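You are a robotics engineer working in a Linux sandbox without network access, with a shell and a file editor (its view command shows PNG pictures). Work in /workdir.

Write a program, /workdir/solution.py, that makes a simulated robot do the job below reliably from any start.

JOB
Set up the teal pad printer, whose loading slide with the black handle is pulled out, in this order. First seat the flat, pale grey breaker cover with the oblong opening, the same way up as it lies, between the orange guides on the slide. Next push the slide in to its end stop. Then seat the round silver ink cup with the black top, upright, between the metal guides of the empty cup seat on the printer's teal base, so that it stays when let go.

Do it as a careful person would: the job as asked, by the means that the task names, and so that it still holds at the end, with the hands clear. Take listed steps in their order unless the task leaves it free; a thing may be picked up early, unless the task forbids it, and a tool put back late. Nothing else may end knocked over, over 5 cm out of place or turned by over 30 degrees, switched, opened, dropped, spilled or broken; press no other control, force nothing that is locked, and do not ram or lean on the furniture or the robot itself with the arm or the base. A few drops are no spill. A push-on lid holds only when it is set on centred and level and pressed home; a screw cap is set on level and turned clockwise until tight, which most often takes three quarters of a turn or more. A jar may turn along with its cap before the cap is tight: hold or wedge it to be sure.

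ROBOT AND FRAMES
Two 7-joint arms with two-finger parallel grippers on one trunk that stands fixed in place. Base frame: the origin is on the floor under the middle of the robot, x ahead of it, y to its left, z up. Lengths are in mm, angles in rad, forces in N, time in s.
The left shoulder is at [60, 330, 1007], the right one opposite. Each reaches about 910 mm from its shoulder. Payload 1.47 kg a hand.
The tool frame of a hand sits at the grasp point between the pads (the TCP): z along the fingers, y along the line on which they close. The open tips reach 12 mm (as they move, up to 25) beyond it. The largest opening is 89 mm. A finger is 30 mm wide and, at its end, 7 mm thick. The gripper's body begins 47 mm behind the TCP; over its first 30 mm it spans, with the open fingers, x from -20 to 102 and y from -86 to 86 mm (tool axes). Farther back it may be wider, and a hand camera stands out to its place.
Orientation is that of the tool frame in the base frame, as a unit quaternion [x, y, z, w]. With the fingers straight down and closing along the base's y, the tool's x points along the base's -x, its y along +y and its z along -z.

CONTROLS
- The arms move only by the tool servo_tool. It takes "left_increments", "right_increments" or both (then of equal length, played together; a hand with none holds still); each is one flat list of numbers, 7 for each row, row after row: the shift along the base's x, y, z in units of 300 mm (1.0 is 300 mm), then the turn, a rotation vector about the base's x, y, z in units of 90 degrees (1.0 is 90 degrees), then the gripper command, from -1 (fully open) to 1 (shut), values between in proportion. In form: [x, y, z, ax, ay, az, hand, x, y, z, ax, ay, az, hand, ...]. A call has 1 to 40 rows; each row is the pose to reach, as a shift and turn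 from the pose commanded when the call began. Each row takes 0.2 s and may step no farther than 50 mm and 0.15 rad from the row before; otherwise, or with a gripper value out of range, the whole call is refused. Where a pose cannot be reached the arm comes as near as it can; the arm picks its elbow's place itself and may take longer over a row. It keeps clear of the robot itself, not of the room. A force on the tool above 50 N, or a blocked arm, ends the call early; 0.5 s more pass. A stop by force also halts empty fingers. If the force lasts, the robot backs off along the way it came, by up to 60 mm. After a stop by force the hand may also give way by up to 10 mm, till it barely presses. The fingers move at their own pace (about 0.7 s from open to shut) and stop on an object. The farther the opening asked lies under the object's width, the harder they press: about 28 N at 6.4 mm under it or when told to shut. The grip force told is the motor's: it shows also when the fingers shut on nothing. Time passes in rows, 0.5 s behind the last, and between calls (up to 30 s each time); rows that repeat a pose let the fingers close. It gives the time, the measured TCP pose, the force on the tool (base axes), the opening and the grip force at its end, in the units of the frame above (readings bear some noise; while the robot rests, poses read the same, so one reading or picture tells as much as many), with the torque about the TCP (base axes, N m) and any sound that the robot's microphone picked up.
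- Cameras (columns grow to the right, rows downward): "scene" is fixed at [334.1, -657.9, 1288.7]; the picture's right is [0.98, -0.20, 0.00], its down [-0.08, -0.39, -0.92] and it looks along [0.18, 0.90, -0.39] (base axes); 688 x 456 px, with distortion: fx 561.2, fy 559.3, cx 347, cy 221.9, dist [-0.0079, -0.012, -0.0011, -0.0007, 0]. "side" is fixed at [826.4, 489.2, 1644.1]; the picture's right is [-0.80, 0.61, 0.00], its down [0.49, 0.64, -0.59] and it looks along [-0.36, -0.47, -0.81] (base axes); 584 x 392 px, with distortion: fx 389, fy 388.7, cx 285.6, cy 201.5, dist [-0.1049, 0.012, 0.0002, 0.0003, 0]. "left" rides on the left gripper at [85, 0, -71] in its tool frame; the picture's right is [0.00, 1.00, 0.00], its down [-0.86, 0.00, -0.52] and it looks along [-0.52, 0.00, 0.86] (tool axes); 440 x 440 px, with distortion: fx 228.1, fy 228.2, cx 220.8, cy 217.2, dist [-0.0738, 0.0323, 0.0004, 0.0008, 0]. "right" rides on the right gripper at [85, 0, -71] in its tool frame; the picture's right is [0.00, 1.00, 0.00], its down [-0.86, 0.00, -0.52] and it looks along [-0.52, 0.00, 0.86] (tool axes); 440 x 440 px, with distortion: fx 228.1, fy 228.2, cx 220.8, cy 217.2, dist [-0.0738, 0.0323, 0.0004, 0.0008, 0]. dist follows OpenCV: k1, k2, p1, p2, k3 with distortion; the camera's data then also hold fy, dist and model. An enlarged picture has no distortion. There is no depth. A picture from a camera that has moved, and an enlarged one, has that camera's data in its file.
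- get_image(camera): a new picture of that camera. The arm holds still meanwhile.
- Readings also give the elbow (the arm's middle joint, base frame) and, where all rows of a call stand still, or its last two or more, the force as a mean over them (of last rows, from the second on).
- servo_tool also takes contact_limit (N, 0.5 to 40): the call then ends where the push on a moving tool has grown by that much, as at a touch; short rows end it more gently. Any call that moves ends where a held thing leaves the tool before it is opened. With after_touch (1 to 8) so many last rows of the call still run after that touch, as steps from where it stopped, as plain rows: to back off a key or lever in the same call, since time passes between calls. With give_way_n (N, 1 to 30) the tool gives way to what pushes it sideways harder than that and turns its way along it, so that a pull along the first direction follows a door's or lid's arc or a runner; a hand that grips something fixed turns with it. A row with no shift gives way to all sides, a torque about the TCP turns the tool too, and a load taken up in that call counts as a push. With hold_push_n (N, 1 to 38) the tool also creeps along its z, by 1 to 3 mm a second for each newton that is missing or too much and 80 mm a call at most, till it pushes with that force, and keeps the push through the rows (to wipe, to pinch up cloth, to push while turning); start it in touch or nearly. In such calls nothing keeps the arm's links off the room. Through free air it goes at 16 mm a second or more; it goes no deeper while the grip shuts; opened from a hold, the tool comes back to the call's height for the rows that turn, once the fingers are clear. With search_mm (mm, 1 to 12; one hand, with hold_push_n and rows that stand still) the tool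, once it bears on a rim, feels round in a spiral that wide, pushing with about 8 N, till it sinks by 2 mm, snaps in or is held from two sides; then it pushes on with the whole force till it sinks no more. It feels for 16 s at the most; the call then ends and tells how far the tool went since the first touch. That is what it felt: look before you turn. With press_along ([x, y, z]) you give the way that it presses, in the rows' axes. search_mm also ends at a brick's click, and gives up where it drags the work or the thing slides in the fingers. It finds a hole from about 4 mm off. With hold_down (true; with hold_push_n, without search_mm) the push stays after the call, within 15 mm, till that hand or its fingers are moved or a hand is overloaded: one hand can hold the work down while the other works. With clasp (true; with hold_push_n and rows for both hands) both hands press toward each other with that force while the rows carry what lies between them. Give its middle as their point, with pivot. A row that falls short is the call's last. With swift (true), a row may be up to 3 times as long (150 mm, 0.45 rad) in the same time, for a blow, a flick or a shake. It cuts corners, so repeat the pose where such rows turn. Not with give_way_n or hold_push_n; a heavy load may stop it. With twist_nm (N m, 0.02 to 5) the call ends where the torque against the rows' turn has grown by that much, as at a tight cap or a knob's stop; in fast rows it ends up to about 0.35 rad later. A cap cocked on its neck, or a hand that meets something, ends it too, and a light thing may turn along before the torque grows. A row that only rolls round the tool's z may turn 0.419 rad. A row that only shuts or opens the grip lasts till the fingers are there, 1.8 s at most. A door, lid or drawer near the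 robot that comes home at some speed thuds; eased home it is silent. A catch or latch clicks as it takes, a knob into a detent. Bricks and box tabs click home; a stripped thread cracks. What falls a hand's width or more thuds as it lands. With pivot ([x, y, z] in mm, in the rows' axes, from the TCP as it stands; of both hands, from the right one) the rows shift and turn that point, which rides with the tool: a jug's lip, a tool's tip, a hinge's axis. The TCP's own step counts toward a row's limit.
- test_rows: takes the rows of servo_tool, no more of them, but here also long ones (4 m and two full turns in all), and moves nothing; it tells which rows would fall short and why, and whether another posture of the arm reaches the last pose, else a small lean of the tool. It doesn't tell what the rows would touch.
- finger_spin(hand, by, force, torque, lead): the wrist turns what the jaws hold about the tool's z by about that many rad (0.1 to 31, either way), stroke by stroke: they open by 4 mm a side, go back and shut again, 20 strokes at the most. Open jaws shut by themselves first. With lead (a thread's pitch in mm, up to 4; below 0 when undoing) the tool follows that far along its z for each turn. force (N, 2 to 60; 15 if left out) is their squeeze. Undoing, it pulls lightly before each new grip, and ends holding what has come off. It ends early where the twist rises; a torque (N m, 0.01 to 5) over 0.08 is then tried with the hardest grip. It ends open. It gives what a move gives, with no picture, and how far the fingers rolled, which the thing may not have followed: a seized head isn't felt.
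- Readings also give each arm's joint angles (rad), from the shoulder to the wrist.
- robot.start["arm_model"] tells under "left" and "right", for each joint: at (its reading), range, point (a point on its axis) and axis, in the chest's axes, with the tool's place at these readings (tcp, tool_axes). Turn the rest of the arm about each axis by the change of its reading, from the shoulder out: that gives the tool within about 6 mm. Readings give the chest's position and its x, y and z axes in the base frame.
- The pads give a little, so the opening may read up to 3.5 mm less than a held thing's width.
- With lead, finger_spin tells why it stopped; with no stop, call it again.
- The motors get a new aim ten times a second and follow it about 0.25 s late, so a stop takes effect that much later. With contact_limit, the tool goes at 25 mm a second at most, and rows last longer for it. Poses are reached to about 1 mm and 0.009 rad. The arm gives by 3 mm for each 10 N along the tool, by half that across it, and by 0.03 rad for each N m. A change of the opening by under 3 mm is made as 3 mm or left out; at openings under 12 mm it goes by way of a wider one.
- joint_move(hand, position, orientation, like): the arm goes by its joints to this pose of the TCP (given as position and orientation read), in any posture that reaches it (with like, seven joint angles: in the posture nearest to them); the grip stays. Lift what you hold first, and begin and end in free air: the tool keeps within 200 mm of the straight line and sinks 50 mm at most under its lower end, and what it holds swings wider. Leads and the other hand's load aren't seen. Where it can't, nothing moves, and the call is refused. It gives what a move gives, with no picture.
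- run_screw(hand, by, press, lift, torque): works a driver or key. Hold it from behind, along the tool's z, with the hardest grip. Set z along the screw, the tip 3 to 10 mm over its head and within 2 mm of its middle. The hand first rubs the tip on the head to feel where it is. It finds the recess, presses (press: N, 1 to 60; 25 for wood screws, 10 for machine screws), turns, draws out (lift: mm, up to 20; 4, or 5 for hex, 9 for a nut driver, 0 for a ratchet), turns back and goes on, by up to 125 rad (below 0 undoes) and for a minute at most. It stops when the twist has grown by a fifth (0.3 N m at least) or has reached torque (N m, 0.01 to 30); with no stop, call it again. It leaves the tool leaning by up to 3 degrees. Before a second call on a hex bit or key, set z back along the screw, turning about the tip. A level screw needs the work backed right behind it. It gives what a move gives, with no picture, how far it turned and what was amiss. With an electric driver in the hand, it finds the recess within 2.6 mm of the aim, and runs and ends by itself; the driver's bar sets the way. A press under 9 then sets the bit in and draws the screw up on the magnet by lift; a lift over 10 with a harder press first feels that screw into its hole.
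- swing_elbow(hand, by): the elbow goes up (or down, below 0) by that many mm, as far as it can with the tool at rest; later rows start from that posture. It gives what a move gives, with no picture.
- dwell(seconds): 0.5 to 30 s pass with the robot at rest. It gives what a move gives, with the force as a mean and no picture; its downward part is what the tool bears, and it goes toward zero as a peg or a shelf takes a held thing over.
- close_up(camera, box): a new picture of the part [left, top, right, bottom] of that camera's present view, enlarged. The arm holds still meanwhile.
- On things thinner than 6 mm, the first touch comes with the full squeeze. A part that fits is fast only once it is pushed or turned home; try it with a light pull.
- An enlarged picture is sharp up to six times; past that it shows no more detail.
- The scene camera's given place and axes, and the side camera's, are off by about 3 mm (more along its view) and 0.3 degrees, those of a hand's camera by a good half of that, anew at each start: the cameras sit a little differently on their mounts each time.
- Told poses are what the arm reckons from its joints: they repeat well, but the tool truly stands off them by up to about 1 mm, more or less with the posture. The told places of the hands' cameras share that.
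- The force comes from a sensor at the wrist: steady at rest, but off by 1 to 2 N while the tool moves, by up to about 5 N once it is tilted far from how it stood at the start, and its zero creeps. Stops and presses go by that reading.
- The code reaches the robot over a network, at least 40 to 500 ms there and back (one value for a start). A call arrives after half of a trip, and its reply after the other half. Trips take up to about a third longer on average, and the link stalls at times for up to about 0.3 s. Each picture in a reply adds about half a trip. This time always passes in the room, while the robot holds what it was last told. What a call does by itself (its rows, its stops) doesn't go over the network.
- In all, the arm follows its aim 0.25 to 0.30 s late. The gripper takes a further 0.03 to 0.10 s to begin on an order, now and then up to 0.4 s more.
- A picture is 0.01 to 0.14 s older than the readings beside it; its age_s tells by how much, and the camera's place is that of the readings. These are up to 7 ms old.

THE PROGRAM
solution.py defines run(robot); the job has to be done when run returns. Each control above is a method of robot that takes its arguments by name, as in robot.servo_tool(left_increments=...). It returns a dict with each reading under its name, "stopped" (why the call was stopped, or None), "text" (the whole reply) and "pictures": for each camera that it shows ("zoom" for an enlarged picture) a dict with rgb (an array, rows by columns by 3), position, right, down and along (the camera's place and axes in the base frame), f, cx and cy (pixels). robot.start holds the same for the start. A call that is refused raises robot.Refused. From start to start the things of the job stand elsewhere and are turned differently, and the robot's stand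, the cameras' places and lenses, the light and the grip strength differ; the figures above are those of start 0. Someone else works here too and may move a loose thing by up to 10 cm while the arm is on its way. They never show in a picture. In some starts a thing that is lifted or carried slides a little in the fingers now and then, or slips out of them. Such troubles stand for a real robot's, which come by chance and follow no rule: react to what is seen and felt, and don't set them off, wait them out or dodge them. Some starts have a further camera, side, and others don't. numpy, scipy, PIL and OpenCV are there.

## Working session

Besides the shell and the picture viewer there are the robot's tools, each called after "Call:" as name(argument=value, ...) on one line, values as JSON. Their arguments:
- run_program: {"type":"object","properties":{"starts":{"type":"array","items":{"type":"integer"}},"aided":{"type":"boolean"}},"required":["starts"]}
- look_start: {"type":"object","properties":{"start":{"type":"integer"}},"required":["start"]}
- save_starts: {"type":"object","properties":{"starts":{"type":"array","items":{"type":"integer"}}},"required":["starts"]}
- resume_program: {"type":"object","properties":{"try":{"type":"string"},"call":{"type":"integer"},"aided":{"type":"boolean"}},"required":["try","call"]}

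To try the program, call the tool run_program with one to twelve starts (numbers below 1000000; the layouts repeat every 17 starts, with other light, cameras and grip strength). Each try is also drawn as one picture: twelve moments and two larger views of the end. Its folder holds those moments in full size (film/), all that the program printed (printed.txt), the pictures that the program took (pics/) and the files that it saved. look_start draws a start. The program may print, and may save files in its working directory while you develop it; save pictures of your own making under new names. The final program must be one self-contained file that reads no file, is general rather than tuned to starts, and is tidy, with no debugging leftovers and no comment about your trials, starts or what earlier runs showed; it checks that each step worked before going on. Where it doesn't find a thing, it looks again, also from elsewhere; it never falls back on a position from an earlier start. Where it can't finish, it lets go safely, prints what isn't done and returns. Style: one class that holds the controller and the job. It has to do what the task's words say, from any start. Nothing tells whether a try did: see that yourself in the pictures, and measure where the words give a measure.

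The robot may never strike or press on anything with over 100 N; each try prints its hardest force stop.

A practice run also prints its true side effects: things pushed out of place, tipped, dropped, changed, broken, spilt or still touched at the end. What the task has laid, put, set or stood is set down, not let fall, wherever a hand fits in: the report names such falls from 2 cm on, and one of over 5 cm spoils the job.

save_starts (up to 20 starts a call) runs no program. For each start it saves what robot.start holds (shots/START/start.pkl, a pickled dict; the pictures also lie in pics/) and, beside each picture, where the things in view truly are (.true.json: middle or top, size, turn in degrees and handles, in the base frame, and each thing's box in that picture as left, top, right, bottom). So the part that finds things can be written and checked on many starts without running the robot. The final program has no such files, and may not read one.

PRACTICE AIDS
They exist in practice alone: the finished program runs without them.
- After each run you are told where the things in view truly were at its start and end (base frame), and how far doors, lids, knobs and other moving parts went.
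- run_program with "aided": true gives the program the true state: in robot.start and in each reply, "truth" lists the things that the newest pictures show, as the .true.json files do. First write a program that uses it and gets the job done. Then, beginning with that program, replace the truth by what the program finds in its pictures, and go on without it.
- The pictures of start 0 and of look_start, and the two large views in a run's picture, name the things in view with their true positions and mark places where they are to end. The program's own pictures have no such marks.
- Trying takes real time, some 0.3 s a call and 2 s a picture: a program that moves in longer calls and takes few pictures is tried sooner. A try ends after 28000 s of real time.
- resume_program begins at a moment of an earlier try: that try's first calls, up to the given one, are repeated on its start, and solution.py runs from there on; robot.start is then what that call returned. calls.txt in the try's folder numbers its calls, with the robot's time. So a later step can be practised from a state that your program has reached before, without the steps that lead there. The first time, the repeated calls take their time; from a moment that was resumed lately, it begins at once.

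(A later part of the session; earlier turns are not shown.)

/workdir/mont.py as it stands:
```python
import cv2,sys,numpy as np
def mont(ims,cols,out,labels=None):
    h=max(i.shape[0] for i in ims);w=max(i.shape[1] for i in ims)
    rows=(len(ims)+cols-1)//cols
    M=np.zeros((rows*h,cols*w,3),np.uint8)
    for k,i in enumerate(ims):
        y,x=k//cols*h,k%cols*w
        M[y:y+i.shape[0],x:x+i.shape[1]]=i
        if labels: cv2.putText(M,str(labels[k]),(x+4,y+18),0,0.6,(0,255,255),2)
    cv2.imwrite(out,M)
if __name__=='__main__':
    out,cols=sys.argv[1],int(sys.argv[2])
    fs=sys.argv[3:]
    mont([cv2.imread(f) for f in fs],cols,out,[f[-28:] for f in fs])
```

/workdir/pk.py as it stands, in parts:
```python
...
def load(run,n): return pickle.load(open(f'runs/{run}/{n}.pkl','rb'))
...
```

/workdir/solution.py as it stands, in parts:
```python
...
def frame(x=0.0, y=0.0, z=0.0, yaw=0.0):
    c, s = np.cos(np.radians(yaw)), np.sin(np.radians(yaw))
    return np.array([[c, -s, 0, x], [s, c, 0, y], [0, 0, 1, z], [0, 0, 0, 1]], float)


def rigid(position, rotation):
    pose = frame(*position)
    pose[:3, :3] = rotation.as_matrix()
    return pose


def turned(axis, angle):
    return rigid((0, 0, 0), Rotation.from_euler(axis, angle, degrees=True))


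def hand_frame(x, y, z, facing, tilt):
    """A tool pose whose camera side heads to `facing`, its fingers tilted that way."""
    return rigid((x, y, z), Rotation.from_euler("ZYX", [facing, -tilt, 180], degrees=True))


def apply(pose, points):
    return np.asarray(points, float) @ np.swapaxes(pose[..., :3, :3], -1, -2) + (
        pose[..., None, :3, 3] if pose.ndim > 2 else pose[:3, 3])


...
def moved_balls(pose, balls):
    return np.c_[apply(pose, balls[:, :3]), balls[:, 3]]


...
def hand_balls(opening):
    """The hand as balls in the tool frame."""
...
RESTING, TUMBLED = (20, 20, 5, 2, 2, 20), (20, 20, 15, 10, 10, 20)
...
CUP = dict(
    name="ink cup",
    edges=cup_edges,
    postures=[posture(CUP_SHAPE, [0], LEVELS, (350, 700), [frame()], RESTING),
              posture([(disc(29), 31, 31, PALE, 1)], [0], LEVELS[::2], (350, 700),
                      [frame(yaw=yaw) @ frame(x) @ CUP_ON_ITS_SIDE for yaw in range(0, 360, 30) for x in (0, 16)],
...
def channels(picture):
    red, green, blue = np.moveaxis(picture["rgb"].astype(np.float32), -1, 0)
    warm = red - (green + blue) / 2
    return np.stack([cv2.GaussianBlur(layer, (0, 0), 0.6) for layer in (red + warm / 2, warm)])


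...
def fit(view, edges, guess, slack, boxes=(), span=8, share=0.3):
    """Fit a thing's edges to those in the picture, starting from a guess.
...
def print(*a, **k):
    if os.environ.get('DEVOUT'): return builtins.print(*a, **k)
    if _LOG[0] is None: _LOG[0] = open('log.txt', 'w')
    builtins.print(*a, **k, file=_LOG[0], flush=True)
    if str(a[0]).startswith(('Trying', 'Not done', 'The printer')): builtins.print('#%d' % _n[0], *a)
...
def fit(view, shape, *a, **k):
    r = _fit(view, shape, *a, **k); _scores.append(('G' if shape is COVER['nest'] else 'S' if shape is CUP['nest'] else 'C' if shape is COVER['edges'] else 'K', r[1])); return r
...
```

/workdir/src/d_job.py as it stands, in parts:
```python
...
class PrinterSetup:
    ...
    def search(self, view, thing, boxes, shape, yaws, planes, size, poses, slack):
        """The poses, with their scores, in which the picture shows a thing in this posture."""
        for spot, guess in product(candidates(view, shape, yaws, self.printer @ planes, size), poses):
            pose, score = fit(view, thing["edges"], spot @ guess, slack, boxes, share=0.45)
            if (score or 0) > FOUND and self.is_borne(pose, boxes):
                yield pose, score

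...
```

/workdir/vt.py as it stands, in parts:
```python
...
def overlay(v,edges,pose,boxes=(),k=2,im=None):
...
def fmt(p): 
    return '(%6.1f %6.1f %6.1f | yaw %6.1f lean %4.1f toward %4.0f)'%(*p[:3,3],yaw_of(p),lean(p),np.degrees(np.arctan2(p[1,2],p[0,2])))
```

Call:
run_program(starts=[72,75])

```text
start 72: the program ran to its end; ended at 161 s after 70 calls; force stops 0; side effects: none; picture: runs/030_start72/film.png
truly, at the start (base frame, mm): blank breaker cover middle [618.0, -102.0, 830.0], turned -41.0 degrees; pad printer fixture top [690.0, 94.0, 876.0], turned -90.0 degrees; pad printer loading slide middle [655.0, 94.0, 872.0], slid to 130.0 (shut 0.0, open 130.0); ink cup middle [539.0, 353.0, 848.0], turned -5.0 degrees; ink cup seat top [830.0, 300.0, 870.0], turned -90.0 degrees
truly, at the end (base frame, mm): blank breaker cover middle [820.0, 94.0, 886.0], turned 0.0 degrees; pad printer fixture top [820.0, 94.0, 876.0], turned -90.0 degrees; pad printer loading slide middle [785.0, 94.0, 872.0], slid to -0.0 (shut 0.0, open 130.0); ink cup middle [831.0, 300.0, 898.0], turned -5.0 degrees; ink cup seat top [830.0, 300.0, 870.0], turned -90.0 degrees; lens cloth middle [604.0, 598.0, 821.0], its own corners [[526.0, 661.0, 824.0], [541.0, 524.0, 821.0], [678.0, 536.0, 824.0], [663.0, 673.0, 821.0]], 100% lying open
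truly, parts that move: pad printer loading slide slides from 0 (shut) to 130 (open) mm: 130 at the start, -0 to 130 on the way, -0 at the end; pad printer power switch turns from 0 (shut) to 90 (open) degrees: 0 at the start, 0 to 0 on the way, 0 at the end; pad printer print button slides from 0 (shut) to 2 (open) mm: -0 at the start, -0 to -0 on the way, -0 at the end; pad printer printing pad slides from 0 (shut) to 70 (open) mm: -0 at the start, -0 to -0 on the way, -0 at the end; thirty-two amp unmarked breaker handle turns from -18 (shut) to 18 (open) degrees: -18 at the start, -18 to -18 on the way, -18 at the end; hundred twenty-five amp unmarked breaker handle turns from -18 (shut) to 18 (open) degrees: -18 at the start, -18 to -18 on the way, -18 at the end; sixty-three amp breaker handle turns from -18 (shut) to 18 (open) degrees: -18 at the start, -18 to -18 on the way, -18 at the end
#70 The printer is set up.

start 75: the program ran to its end; ended at 203 s after 77 calls; force stops 0; side effects: none; picture: runs/030_start75/film.png
truly, at the start (base frame, mm): blank breaker cover middle [547.0, -177.0, 830.0], turned 126.0 degrees; pad printer fixture top [640.0, -5.0, 876.0], turned -90.0 degrees; pad printer loading slide middle [605.0, -5.0, 872.0], slid to 130.0 (shut 0.0, open 130.0); ink cup middle [486.0, 224.0, 848.0], turned -66.0 degrees; ink cup seat top [780.0, 200.0, 870.0], turned -90.0 degrees; thirty-two amp unmarked breaker handle middle [741.0, 309.0, 893.0], turned to -18.0 degrees (shut -18.0, open 18.0); pad printer power switch middle [675.0, -146.0, 905.0], turned to 0.0 degrees (shut 0.0, open 90.0); lens cloth middle [554.0, 498.0, 821.0], its own corners [[476.0, 561.0, 824.0], [491.0, 424.0, 821.0], [628.0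, 436.0, 824.0], [613.0, 573.0, 821.0]], 100% lying open; pad printer print button middle [681.0, -234.0, 905.0], slid to -0.0 (shut 0.0, open 2.0); pad printer printing pad middle [770.0, 30.0, 1000.0], slid to -0.0 (shut 0.0, open 70.0); unmarked circuit breaker middle [750.0, 309.0, 852.0], turned -92.0 degrees; hundred twenty-five amp unmarked breaker handle middle [741.0, 419.0, 893.0], turned to -18.0 degrees (shut -18.0, open 18.0)
truly, at the end (base frame, mm): blank breaker cover middle [770.0, -5.0, 886.0], turned 178.0 degrees; pad printer fixture top [770.0, -5.0, 876.0], turned -90.0 degrees; pad printer loading slide middle [735.0, -5.0, 872.0], slid to -0.0 (shut 0.0, open 130.0); ink cup middle [781.0, 201.0, 898.0], turned -66.0 degrees; ink cup seat top [780.0, 200.0, 870.0], turned -90.0 degrees; lens cloth middle [554.0, 498.0, 821.0], its own corners [[476.0, 561.0, 824.0], [491.0, 424.0, 821.0], [628.0, 436.0, 824.0], [613.0, 573.0, 821.0]], 100% lying open; pad printer print button middle [681.0, -234.0, 905.0], slid to -0.0 (shut 0.0, open 2.0); pad printer power switch middle [675.0, -146.0, 905.0], turned to 0.0 degrees (shut 0.0, open 90.0); thirty-two amp unmarked breaker handle middle [741.0, 309.0, 893.0], turned to -18.0 degrees (shut -18.0, open 18.0); hundred twenty-five amp unmarked breaker handle middle [741.0, 419.0, 893.0], turned to -18.0 degrees (shut -18.0, open 18.0)
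truly, parts that move: pad printer loading slide slides from 0 (shut) to 130 (open) mm: 130 at the start, -0 to 130 on the way, -0 at the end; thirty-two amp unmarked breaker handle turns from -18 (shut) to 18 (open) degrees: -18 at the start, -18 to -18 on the way, -18 at the end; pad printer power switch turns from 0 (shut) to 90 (open) degrees: 0 at the start, 0 to 0 on the way, 0 at the end; pad printer print button slides from 0 (shut) to 2 (open) mm: -0 at the start, -0 to -0 on the way, -0 at the end; pad printer printing pad slides from 0 (shut) to 70 (open) mm: -0 at the start, -0 to -0 on the way, -0 at the end; hundred twenty-five amp unmarked breaker handle turns from -18 (shut) to 18 (open) degrees: -18 at the start, -18 to -18 on the way, -18 at the end
#23 Trying to seat the breaker cover: the breaker cover slipped out of the fingers
#77 The printer is set up.
```

```bash
cd /workdir && ls runs/029_start75 runs/029_start75/film | head -30 | tr '\n' ' '; echo; ls runs/029_start75/pics | grep png | tr '\n' ' '; echo; cat runs/029_start75/pics/$(ls runs/029_start75/pics | grep json | sed -n 12p) | head -c 700; echo; awk '{printf "%s:%s%s ", $1,$2,substr($4,1,1)}' runs/029_start75/calls.txt | cut -c400-2200
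```

```text
runs/029_start75: calls.txt film film.png pics printed.txt solution.py  runs/029_start75/film: 00_0s.png 01_29s.png 02_56s.png 03_83s.png 04_111s.png 05_139s.png 06_171s.png 07_219s.png 08_278s.png 09_352s.png 10_453s.png 11_532s.png 
000_left.png 000_right.png 000_scene.png 000_side.png 007_left.png 010_left.png 014_right.png 018_right.png 024_left.png 028_right.png 032_right.png 039_right.png 046_right.png 050_right.png 054_right.png 062_right.png 064_right.png 071_right.png 085_left.png 089_left.png 093_left.png 099_left.png 101_left.png 103_left.png 106_left.png 108_left.png 110_left.png 113_left.png 115_left.png 117_left.png 119_left.png 122_left.png 124_left.png 128_left.png 138_left.png 139_left.png 142_left.png 145_left.png 151_left.png 157_left.png 160_left.png 164_left.png 172_left.png 175_left.png 179_left.png 185_left.png 189_left.png 194_left.png 214_left.png 218_left.png 223_left.png 228_left.png 
{"position": [529.3, -218.4, 971.4], "right": [1.0, -0.0028, 0.0017], "down": [-0.0028, -0.9999, 0.0176], "along": [0.0017, -0.0175, -0.9999], "f": 228.1, "cx": 220.8, "cy": 217.2, "fy": 228.2, "dist": [-0.0738, 0.0323, 0.0004, 0.0008, 0], "model": "radial", "age_s": 0.031}
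5g 46:120.8s 47:121.2g 48:124.4s 49:127.5s 50:129.2s 51:131.3s 52:131.8g 53:134.2s 54:136.4s 55:138.6s 56:141.3s 57:150.1s 58:153.3s 59:154.9s 60:156.8s 61:161.4s 62:164.8s 63:165.2g 64:170.9s 65:173.3s 66:173.8g 67:178.6s 68:183.4s 69:183.9g 70:186.3s 71:188.8s 72:194.4s 73:196.3s 74:196.7g 75:200.1s 76:200.5g 77:204.1s 78:204.4g 79:207.9s 80:208.3g 81:211.7s 82:212.2g 83:215.5s 84:215.9g 85:219.4s 86:219.8g 87:223.2s 88:223.7g 89:227.1s 90:227.5g 91:230.8s 92:231.2g 93:234.5s 94:234.9g 95:238.2s 96:238.6g 97:242.3s 98:245.3s 99:245.7g 100:249.0s 101:250.6s 102:251.9s 103:253.2s 104:254.9s 105:258.3s 106:263.2s 107:264.9s 108:265.3g 109:266.1g 110:277.7s 111:278.2g 112:286.0s 113:290.7s 114:291.1g 115:293.4s 116:296.6s 117:305.9s 118:307.2s 119:307.7g 120:313.7s 121:316.5s 122:318.2s 123:321.6s 124:322.0g 125:327.1s 126:329.0s 127:329.5g 128:334.2s 129:338.9s 130:339.4g 131:341.5s 132:343.5s 133:348.4s 134:350.1s 135:352.2s 136:354.4s 137:354.8g 138:364.8s 139:369.0s 140:369.4g 141:376.3s 142:381.0s 143:381.5g 144:383.6s 145:386.8s 146:400.3s 147:404.5s 148:404.9g 149:410.7s 150:412.4s 151:417.8s 152:418.2g 153:424.2s 154:425.8s 155:431.2s 156:431.6g 157:437.5s 158:439.0s 159:440.9s 160:442.6s 161:443.9s 162:452.7s 163:469.0s 164:472.8s 165:474.9s 166:477.4s 167:479.4s 168:481.4s 169:487.7j 170:489.5s 171:493.8s 172:494.2g 173:499.1s 174:503.8s 175:504.2g 176:506.1s 177:508.1s 178:512.8s 179:515.3s 180:515.8g 181:518.8s 182:521.9s 183:523.7s 184:527.0s 185:527.4g 186:531.5s 
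```

View /workdir/runs/029_start75/film.png

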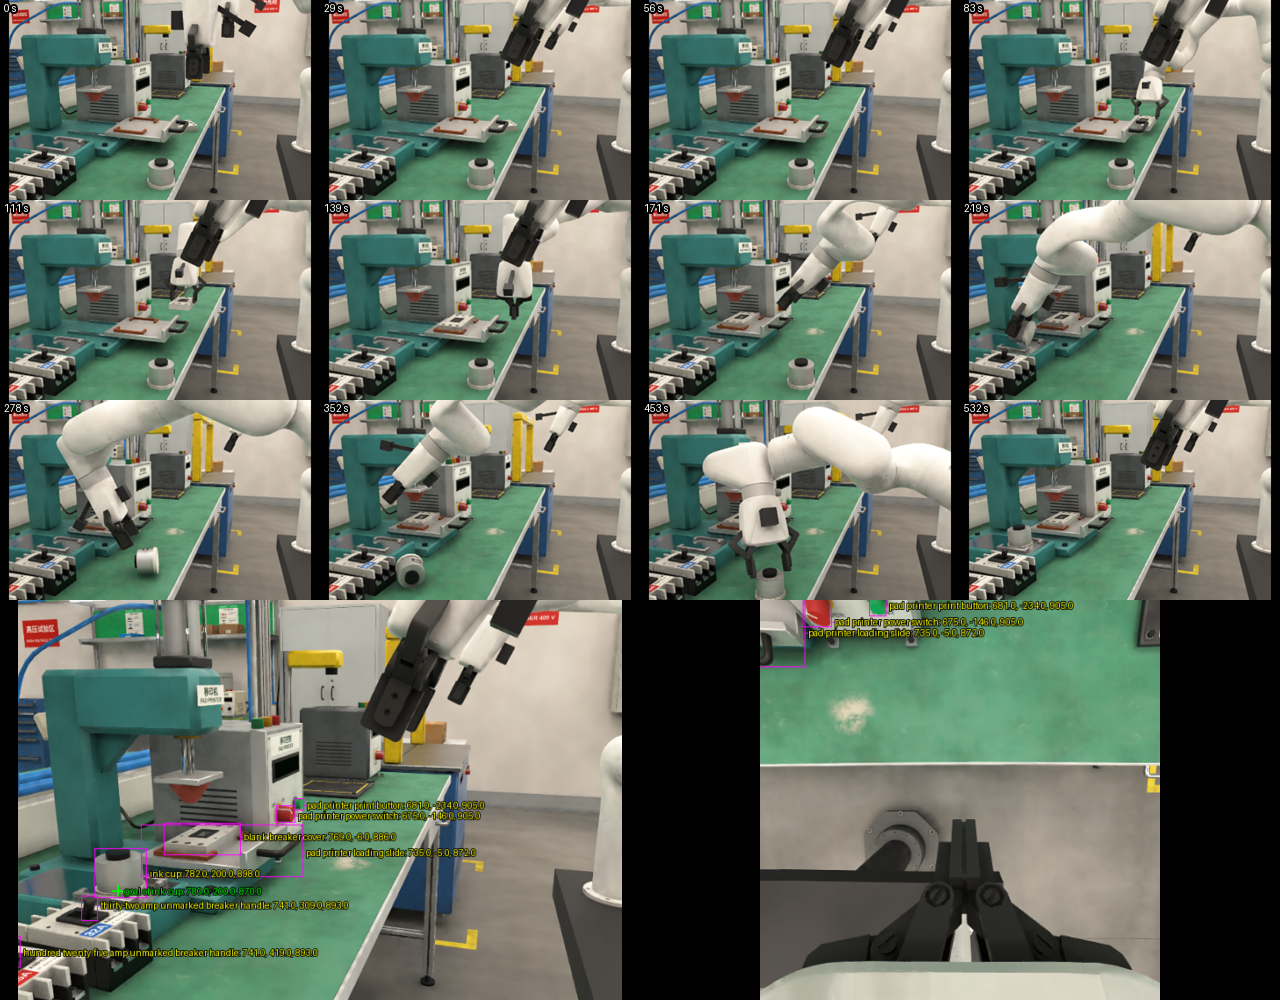

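```bash
cd /workdir && python3 - <<'EOF'
import cv2
from mont import mont
ns=['093','099','101','103','124','128']
mont([cv2.resize(cv2.imread(f'runs/029_start75/pics/{n}_left.png'),None,fx=.62,fy=.62,interpolation=cv2.INTER_AREA) for n in ns],6,'v/a.png',ns)
EOF
```

```text
(no output)
```

View /workdir/v/a.png

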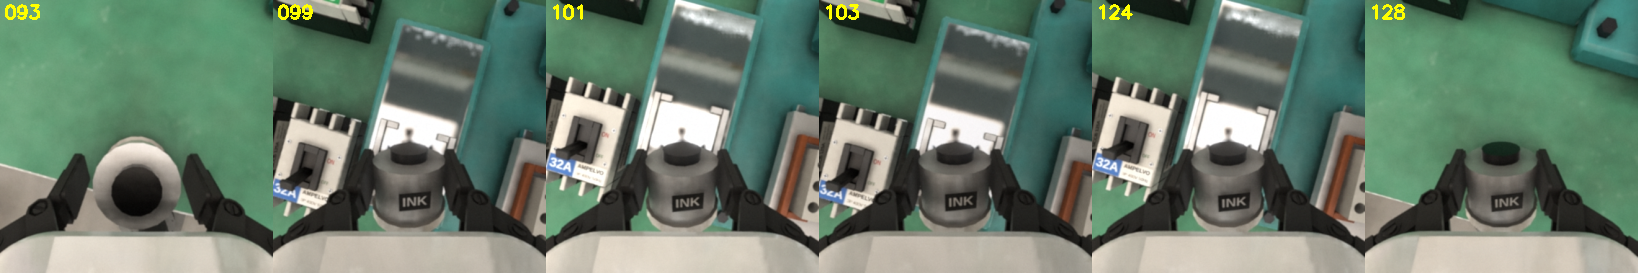

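```bash
cd /workdir && grep -A9 "w59\|w60" runs/030_start75/log.txt | tail -22 | sed 's/  */ /g; s/ J \[[^]]*\]//' | cut -c1-200 | head -12
cat > t15.py <<'EOF'
import os,sys,json; os.environ['DEVOUT']='1'
import vt
from solution import *
from mont import mont
def pic(run,name):
    v=json.load(open(f'runs/{run}/pics/{name}.json')); v={k:np.array(x) if isinstance(x,list) else x for k,x in v.items()}
    v['rgb']=cv2.imread(f'runs/{run}/pics/{name}.png')[:,:,::-1]; v['layers']=channels(v)
    Rc=np.c_[v['right'],v['down'],v['along']]; Rt=np.c_[[0,1,0],[-.857,0,-.515],[-.515,0,.857]]
    tool=rigid((0,0,0),Rotation.from_matrix(Rc@Rt.T)); tool[:3,3]=v['position']-tool[:3,:3]@[85,0,-71]
    v['balls']=moved_balls(tool,hand_balls(60)); return v,tool
if __name__=='__main__':
  v,tool=pic('029_start75','093_left'); p,s=fit(v,CUP['edges'],tool@inv(hand_frame(0,0,38,0,30)),RESTING); held=inv(tool)@p; print(vt.fmt(p),s,held[:3,3].round(1))
  ims=[]
  for n in ('099','101','128'):
    v,tool=pic('029_start75',n+'_left'); res=[]
    for sw in range(-90,91,12):
      for x,z in product((0,-12,12),(0,8)):
        p,s=fit(v,CUP['edges'],tool@frame(x,0,z)@turned('y',sw)@held,(10,10,10,8,8,8),span=6); res.append((s or 0,sw,x,z,p))
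    res.sort(key=lambda r:-r[0]); print(n,tool[:3,3].round(),[(round(r[0],2),*r[1:4]) for r in res[:7]],vt.fmt(res[0][4]),'tcp in cup',apply(inv(res[0][4]),tool[:3,3]).round(1))
    ims.append(vt.overlay(v,CUP['edges'],res[0][4],k=2)[380:800,240:660])
  mont(ims,3,'v/a.png')
EOF
python3 t15.py 2>&1 | sed 's/np.float64//g'
```

```text
 #67 177.6s l n3 ( 486.4 224.6 855.8 | f 14.9 t 29.9) err 0.5 0.006 w59.2 F [-0.2, -2.7, 2.8] e1303 
 #68 179.5s l n5 ( 485.8 225.1 866.8 | f 14.9 t 29.9) err 1.3 0.000 10 w59.2 F [-0.1, -0.3, -2.0] e1304 
place ( 780.1 201.0 866.6 | 0.2) True 1.3s
route left [('( 732.7 201.0 929.0 | f 14.9 t 29.9)', 12), ('( 780.7 201.2 929.0 | f 14.9 t 29.9)', 24)] 0.4s
 #69 185.0s l n14 ( 733.3 200.7 928.9 | f 14.8 t 29.9) err 0.7 0.002 w59.2 F [0.0, -0.3, -1.8] e1236 
 #70 186.8s l n4 ( 780.9 201.3 928.8 | f 14.8 t 29.9) err 0.3 0.003 w59.2 F [-0.3, -0.4, -2.0] e1204 
 #71 look 19 left
load ( 780.0 201.9 890.1 | 0.1 lean 0.5 to 43) in tool [-19.9 -1.1 33.2] K[79 | 79 79 79 79 78 78]
nest True ( 780.4 201.1 867.3 | -0.2) S[96 96]
place ( 780.4 201.1 867.3 | -0.2) True 1.4s
 #72 190.3s l n2 ( 780.5 200.0 924.4 | f 14.8 t 30.3) err 0.8 0.006 w59.2 F [-0.1, -0.7, -1.7] e1203 
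 #73 193.3s l n15 ( 781.9 201.0 905.8 | f 14.9 t 30.3) err 15.9 0.008 4 w59.2 F [-0.3, -0.6, 0.1] e1198 stopped in row 11 (left hand): the force on the tool changed by as much as was asked; the comman
( 486.1  224.7  817.2 | yaw   14.5 lean  0.3 toward   95) 0.8083923154701719 [-18.    0.2  33.3]
099 [781. 200. 929.] [((0.74), -90, 12, 8), ((0.74), -78, 0, 8), ((0.74), -78, 12, 8), ((0.49), 42, -12, 0), ((0.4), -78, 12, 0), ((0.39), 90, 12, 0), ((0.38), 90, 12, 8)] ( 751.2  192.7  903.1 | yaw   14.0 lean 78.4 toward   15) tcp in cup [-19.1  -0.9  34.6]
101 [750. 193. 931.] [((0.76), -54, 12, 8), ((0.75), -78, 0, 8), ((0.75), -78, 12, 8), ((0.75), -66, 12, 8), ((0.74), -90, 12, 8), ((0.5), 30, -12, 0), ((0.44), 42, -12, 0)] ( 721.4  186.5  903.3 | yaw   13.2 lean 75.6 toward   14) tcp in cup [-19.4  -0.9  35.6]
128 [530. 184. 879.] [((0.82), -90, 12, 8), ((0.82), -78, 12, 8), ((0.82), -66, 12, 0), ((0.82), -54, 12, 8), ((0.81), -66, 12, 8), ((0.46), 42, -12, 0), ((0.42), -42, 12, 8)] ( 502.3  177.5  851.7 | yaw   14.3 lean 75.2 toward   15) tcp in cup [-18.9  -0.8  34.8]
```

View /workdir/v/a.png

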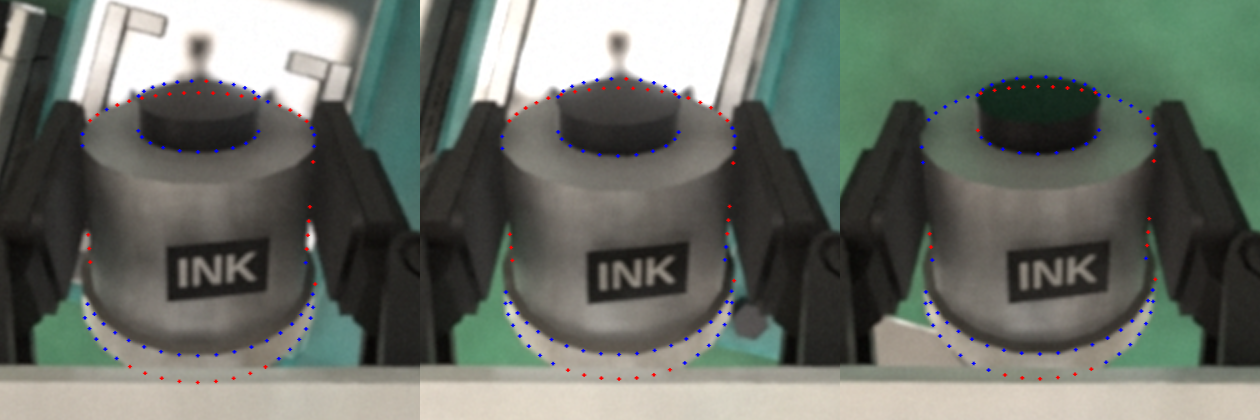

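```bash
cd /workdir && cat > sl.py <<'EOF'
import glob,re,numpy as np
out=[]
for f in sorted(glob.glob('runs/0[12-9]*/log.txt')):
    if f<'runs/012': continue
    g=None
    for l in open(f):
        m=re.match(r'grip \d+ \w+ \(\s*(\S+)\s+(\S+)\s+(\S+) \| f\s*(\S+) t\s*(\S+)\)',l)
        if m: g=[float(x) for x in m.groups()]
        m=re.match(r'load (.*) in tool \[\s*(\S+)\s+(\S+)\s+(\S+)\s*\] (\w)\[(\d+)',l)
        if m and g:
            from solution import hand_frame,inv
            nom=inv(hand_frame(*g))[:3,3]; d=np.array([float(x) for x in m.groups()[1:4]])-nom
            d=hand_frame(0,0,0,0,g[4])[:3,:3]@d; ln=re.search(r'lean (\S+)',m[1]); ln=float(ln[1]) if ln else 0
            out.append((m[5],round(d[0],1),round(d[2],1),ln,f[5:16])); g=None
print(len(out))
for o in out:
    if abs(o[1])>3.5 or abs(o[2])>3.5 or 4<o[3]<60: print(*o)
EOF
python3 sl.py
```

```text
0
```

```bash
cd /workdir && sed -i "s#runs/0\[12-9\]\*/log.txt#runs/*/log.txt#" sl.py && python3 sl.py
```

```text
0
```

```bash
cd /workdir && grep -m2 -E "^(grip|load)" runs/028_start64/log.txt; grep -m1 -E "^load" runs/028_start64/log.txt; sed -i "s#(\\\\w)\\\\\[(\\\\d+)'#\\\\s*(\\\\w)\\\\[(\\\\d+)'#" sl.py; grep -n "load" sl.py; python3 sl.py
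```

```text
grip 61 right (  -0.0   -4.6   24.4 | f  90.0 t 15.0) ( 567.8 -277.9  849.5 | f -30.7 t 15.0) 0.9s
grip 262 right (  -0.0   -4.6   24.4 | f  90.0 t 15.0) ( 568.3 -275.9  841.7 | f -30.7 t 15.0) 0.9s
load ( 638.4   63.1  893.1 |  179.8 lean 3.8 to 91) in tool [-6.2 -0.2 33.7]  C[90 | 90 90 90 90 90 90]
9:        m=re.match(r'load (.*) in tool \[\s*(\S+)\s+(\S+)\s+(\S+)\s*\] \s*(\w)\[(\d+)',l)
143
K -10.2 0.8 11.0 012_start11
C 0.8 -12.7 0.3 012_start13
K -10.7 -12.5 0.5 012_start13
C -0.5 -3.8 2.1 012_start14
C 18.3 -9.8 1.3 012_start8/
K -9.6 0.7 10.8 012_start8/
C 15.5 -1.8 3.4 019_start36
C -0.4 -6.8 0.5 019_start36
K 38.1 13.0 0.8 019_start36
C -0.4 -3.8 0 019_start39
K 35.3 14.8 1.9 019_start45
C -1.1 -4.6 1.6 019_start48
K 7.4 28.3 94.1 020_start35
C -0.1 -0.8 9.5 020_start38
C 0.0 -2.1 6.4 020_start39
C 12.7 0.4 0 020_start39
C -0.8 -5.2 3.3 020_start40
K 37.0 12.4 0 020_start40
C -0.3 0.4 9.2 020_start41
K 38.0 11.6 0 020_start41
K 36.1 14.6 2.5 020_start42
K -8.9 50.4 94.9 022_start38
K 38.0 11.8 0 023_start36
K -7.6 49.1 93.5 023_start37
K 37.9 13.7 0.4 023_start37
K -10.7 49.2 94.4 023_start44
C 19.4 -24.6 0.9 023_start47
C -0.5 -11.6 2.5 023_start47
K -8.8 48.4 92.7 023_start47
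K 37.1 14.1 0.6 023_start47
K -8.9 51.2 94.5 023_start49
K 36.9 11.9 0 023_start49
C 17.0 -5.2 5.8 023_start50
K -9.2 49.2 93.3 023_start50
K 36.6 13.4 0 023_start50
K -9.4 50.3 94.2 024_start41
K 36.9 10.8 0 024_start41
C 1.0 -11.7 0 026_start51
K -0.2 -8.2 0.4 026_start51
C -0.4 -7.5 0.8 026_start54
C 6.0 26.6 0 026_start57
K -2.1 -11.6 0 028_start61
K -12.7 -15.5 2.2 028_start62
C -1.4 -4.2 0.4 028_start63
C -1.9 -9.8 3.8 028_start64
C -0.1 -5.9 0.3 028_start66
K -1.5 -7.0 0 028_start66
```

```bash
cd /workdir && awk '/^load/{n++} n>=1' runs/030_start72/log.txt | grep -vE "^(survey|place|grip)" | sed 's/  */ /g; s/ J \[[^]]*\]//' | cut -c1-170 | awk '/route left/&&!f{f=1} f' | head -16; awk '{printf "%s:%s%s ", $1,$2,substr($4,1,1)}' runs/029_start72/calls.txt | cut -c230-700; echo; ls runs/029_start72/film | tr '\n' ' '
```

```text
route left [('( 581.9 -101.9 907.7 | f -89.5 t 30.0)', 34)] 0.1s
 #26 60.1s l n15 ( 581.3 -101.7 908.2 | f -89.8 t 29.9) err 0.8 0.005 w88.9 F [0.2, 0.0, 0.1] e1224 
 #27 look 8 left
 #28 62.4s l n2 ( 584.2 -101.6 904.6 | f -89.3 t 29.9) err 0.7 0.003 w88.9 F [0.1, 0.4, 0.2] e1221 
 #29 66.8s l n19 ( 583.4 -136.4 844.2 | f -89.3 t 29.9) err 0.7 0.003 4 w88.9 F [0.4, 0.4, 0.3] e1189 
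 #30 look 9 left
 #31 68.5s l n3 ( 583.9 -136.2 843.9 | f -89.1 t 30.3) err 0.6 0.008 w75.2 F [-0.1, 0.6, -0.2] e1189 
 #32 70.2s l n5 ( 583.8 -136.2 855.9 | f -89.1 t 30.3) err 0.1 0.000 10 w75.2 F [0.4, 0.1, -0.5] e1194 
route left [('( 643.3 -36.3 940.0 | f -89.1 t 30.3)', 15), ('( 642.7 133.7 940.0 | f -89.8 t 29.9)', 15), ('( 690.7 133.9 924.0 | f -89.8 t 29.9)', 12)] 2.7s
 #33 75.5s l n9 ( 643.5 -36.2 939.8 | f -89.1 t 30.3) err 0.3 0.000 w75.2 F [0.2, 0.2, -0.6] e1213 
 #34 78.1s l n10 ( 642.5 133.7 940.7 | f -89.7 t 29.9) err 0.8 0.003 w75.2 F [0.1, 0.1, -0.5] e1247 
 #35 79.5s l n4 ( 690.8 133.4 923.8 | f -89.7 t 29.9) err 0.5 0.003 w75.2 F [-0.2, 0.2, -0.5] e1208 
 #36 look 10 left
load ( 690.3 123.6 897.3 | -179.6 lean 0.3 to -118) in tool [-4.7 0.6 27.9] C[74 | 74 74 74 74 74 74]
nest True ( 690.3 96.3 872.9 | 0.1) G[59 | 59 25 9 8 6 5]
 #37 82.1s l n6 ( 690.2 106.9 916.9 | f -90.2 t 29.9) err 1.1 0.007 w75.2 F [0.2, 0.2, -0.7] e1202 
4s 28:66.5g 29:68.1s 30:69.8s 31:75.3s 32:77.9s 33:79.3s 34:79.4g 35:82.2s 36:84.7s 37:86.1s 38:87.9s 39:88.0g 40:90.0s 41:91.8s 42:93.2s 43:98.1s 44:99.7s 45:100.9s 46:103.1s 47:111.5s 48:114.5s 49:115.9s 50:117.5s 51:119.3s 52:124.0s 53:124.1g 54:129.0s 55:131.2s 56:132.4s 57:132.5g 58:136.6s 59:141.0s 60:141.0g 61:142.7s 62:144.3s 63:149.0s 64:151.2s 65:151.3g 66:154.0s 67:156.7s 68:158.1s 69:161.1s 70:161.2g 71:164.7s 

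00_0s.png 01_16s.png 02_28s.png 03_45s.png 04_56s.png 05_68s.png 06_82s.png 07_93s.png 08_111s.png 09_131s.png 10_149s.png 11_165s.png 
```

```bash
cd /workdir && grep -A16 "#37 " runs/030_start72/log.txt | tail -13 | grep -vE "^(survey|place|grip)" | sed 's/  */ /g' | cut -c1-190; python3 - <<'EOF'
import cv2
from mont import mont
a=[cv2.imread(f'runs/029_start72/film/{n}.png') for n in ('06_82s','07_93s')]
mont([cv2.resize(x,None,fx=.9,fy=.9) for x in a],2,'v/a.png')
EOF
```

```text
 #41 look 11 left
nest True ( 690.5 96.0 872.7 | 0.2) G[96 | 96 56 52 38 26 20]
 #42 90.2s l n3 ( 691.4 120.9 925.2 | f -90.1 t 30.3) err 0.9 0.005 w0.0 F [1.1, 0.0, 2.8] J [0.3, 0.7, -0.2, 1.3, 0.7, 1.2, -1.7] e1206 
route left [('( 691.4 120.9 950.8 | f -89.8 t 0.0)', 4), ('( 501.5 95.2 934.8 | f -89.8 t 0.0)', 19)] 0.8s
 #43 95.2s l n18 ( 691.7 120.4 950.4 | f -89.6 t 0.4) err 0.7 0.007 7 w0.0 F [0.1, 0.2, 0.2] J [0.5, 0.8, -0.4, 1.0, 0.3, 1.4, -1.4] e1180 
 #44 97.0s l n6 ( 501.1 95.5 933.8 | f -89.7 t 0.1) err 1.1 0.002 w0.0 F [0.2, 0.2, 0.3] J [0.9, 0.1, -0.4, 2.0, 0.1, 1.0, -1.1] e1289 
 #45 99.2s l n8 ( 501.5 95.5 900.3 | f -89.7 t 0.2) err 0.6 0.003 5 w0.0 F [0.0, 0.2, 0.4] J [0.9, 0.2, -0.4, 2.0, 0.1, 0.9, -1.1] e1286 
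 #46 107.6s l n39 ( 614.4 95.1 899.6 | f -89.7 t 0.1) err 0.8 0.002 8 w0.0 F [-1.5, -0.2, 0.6] J [0.7, 0.5, -0.4, 1.5, 0.2, 1.1, -1.3] e1233 
 #47 110.8s l n16 ( 643.7 95.9 899.9 | f -90.0 t 0.1) err 14.7 0.005 8 w0.0 F [-0.7, 0.0, 0.2] J [0.7, 0.6, -0.4, 1.4, 0.3, 1.2, -1.3] e1213 stopped in row 13 (left hand): the force on the t
 #48 112.2s l n4 ( 632.3 95.3 899.6 | f -90.0 t 0.1) err 0.9 0.000 w0.0 F [0.1, 0.0, 0.7] J [0.7, 0.6, -0.4, 1.5, 0.3, 1.1, -1.3] e1222 
 #49 113.8s l n5 ( 632.1 96.4 945.2 | f -90.0 t 0.1) err 1.3 0.000 w0.0 F [0.2, 0.1, 0.4] J [0.7, 0.6, -0.4, 1.4, 0.2, 1.2, -1.3] e1229 
 #50 115.6s l n3 ( 632.1 96.3 945.1 | f -90.0 t 0.1) err 0.1 0.000 w88.9 F [0.2, 0.2, 0.4] J [0.7, 0.6, -0.4, 1.4, 0.2, 1.2, -1.3] e1229 
```

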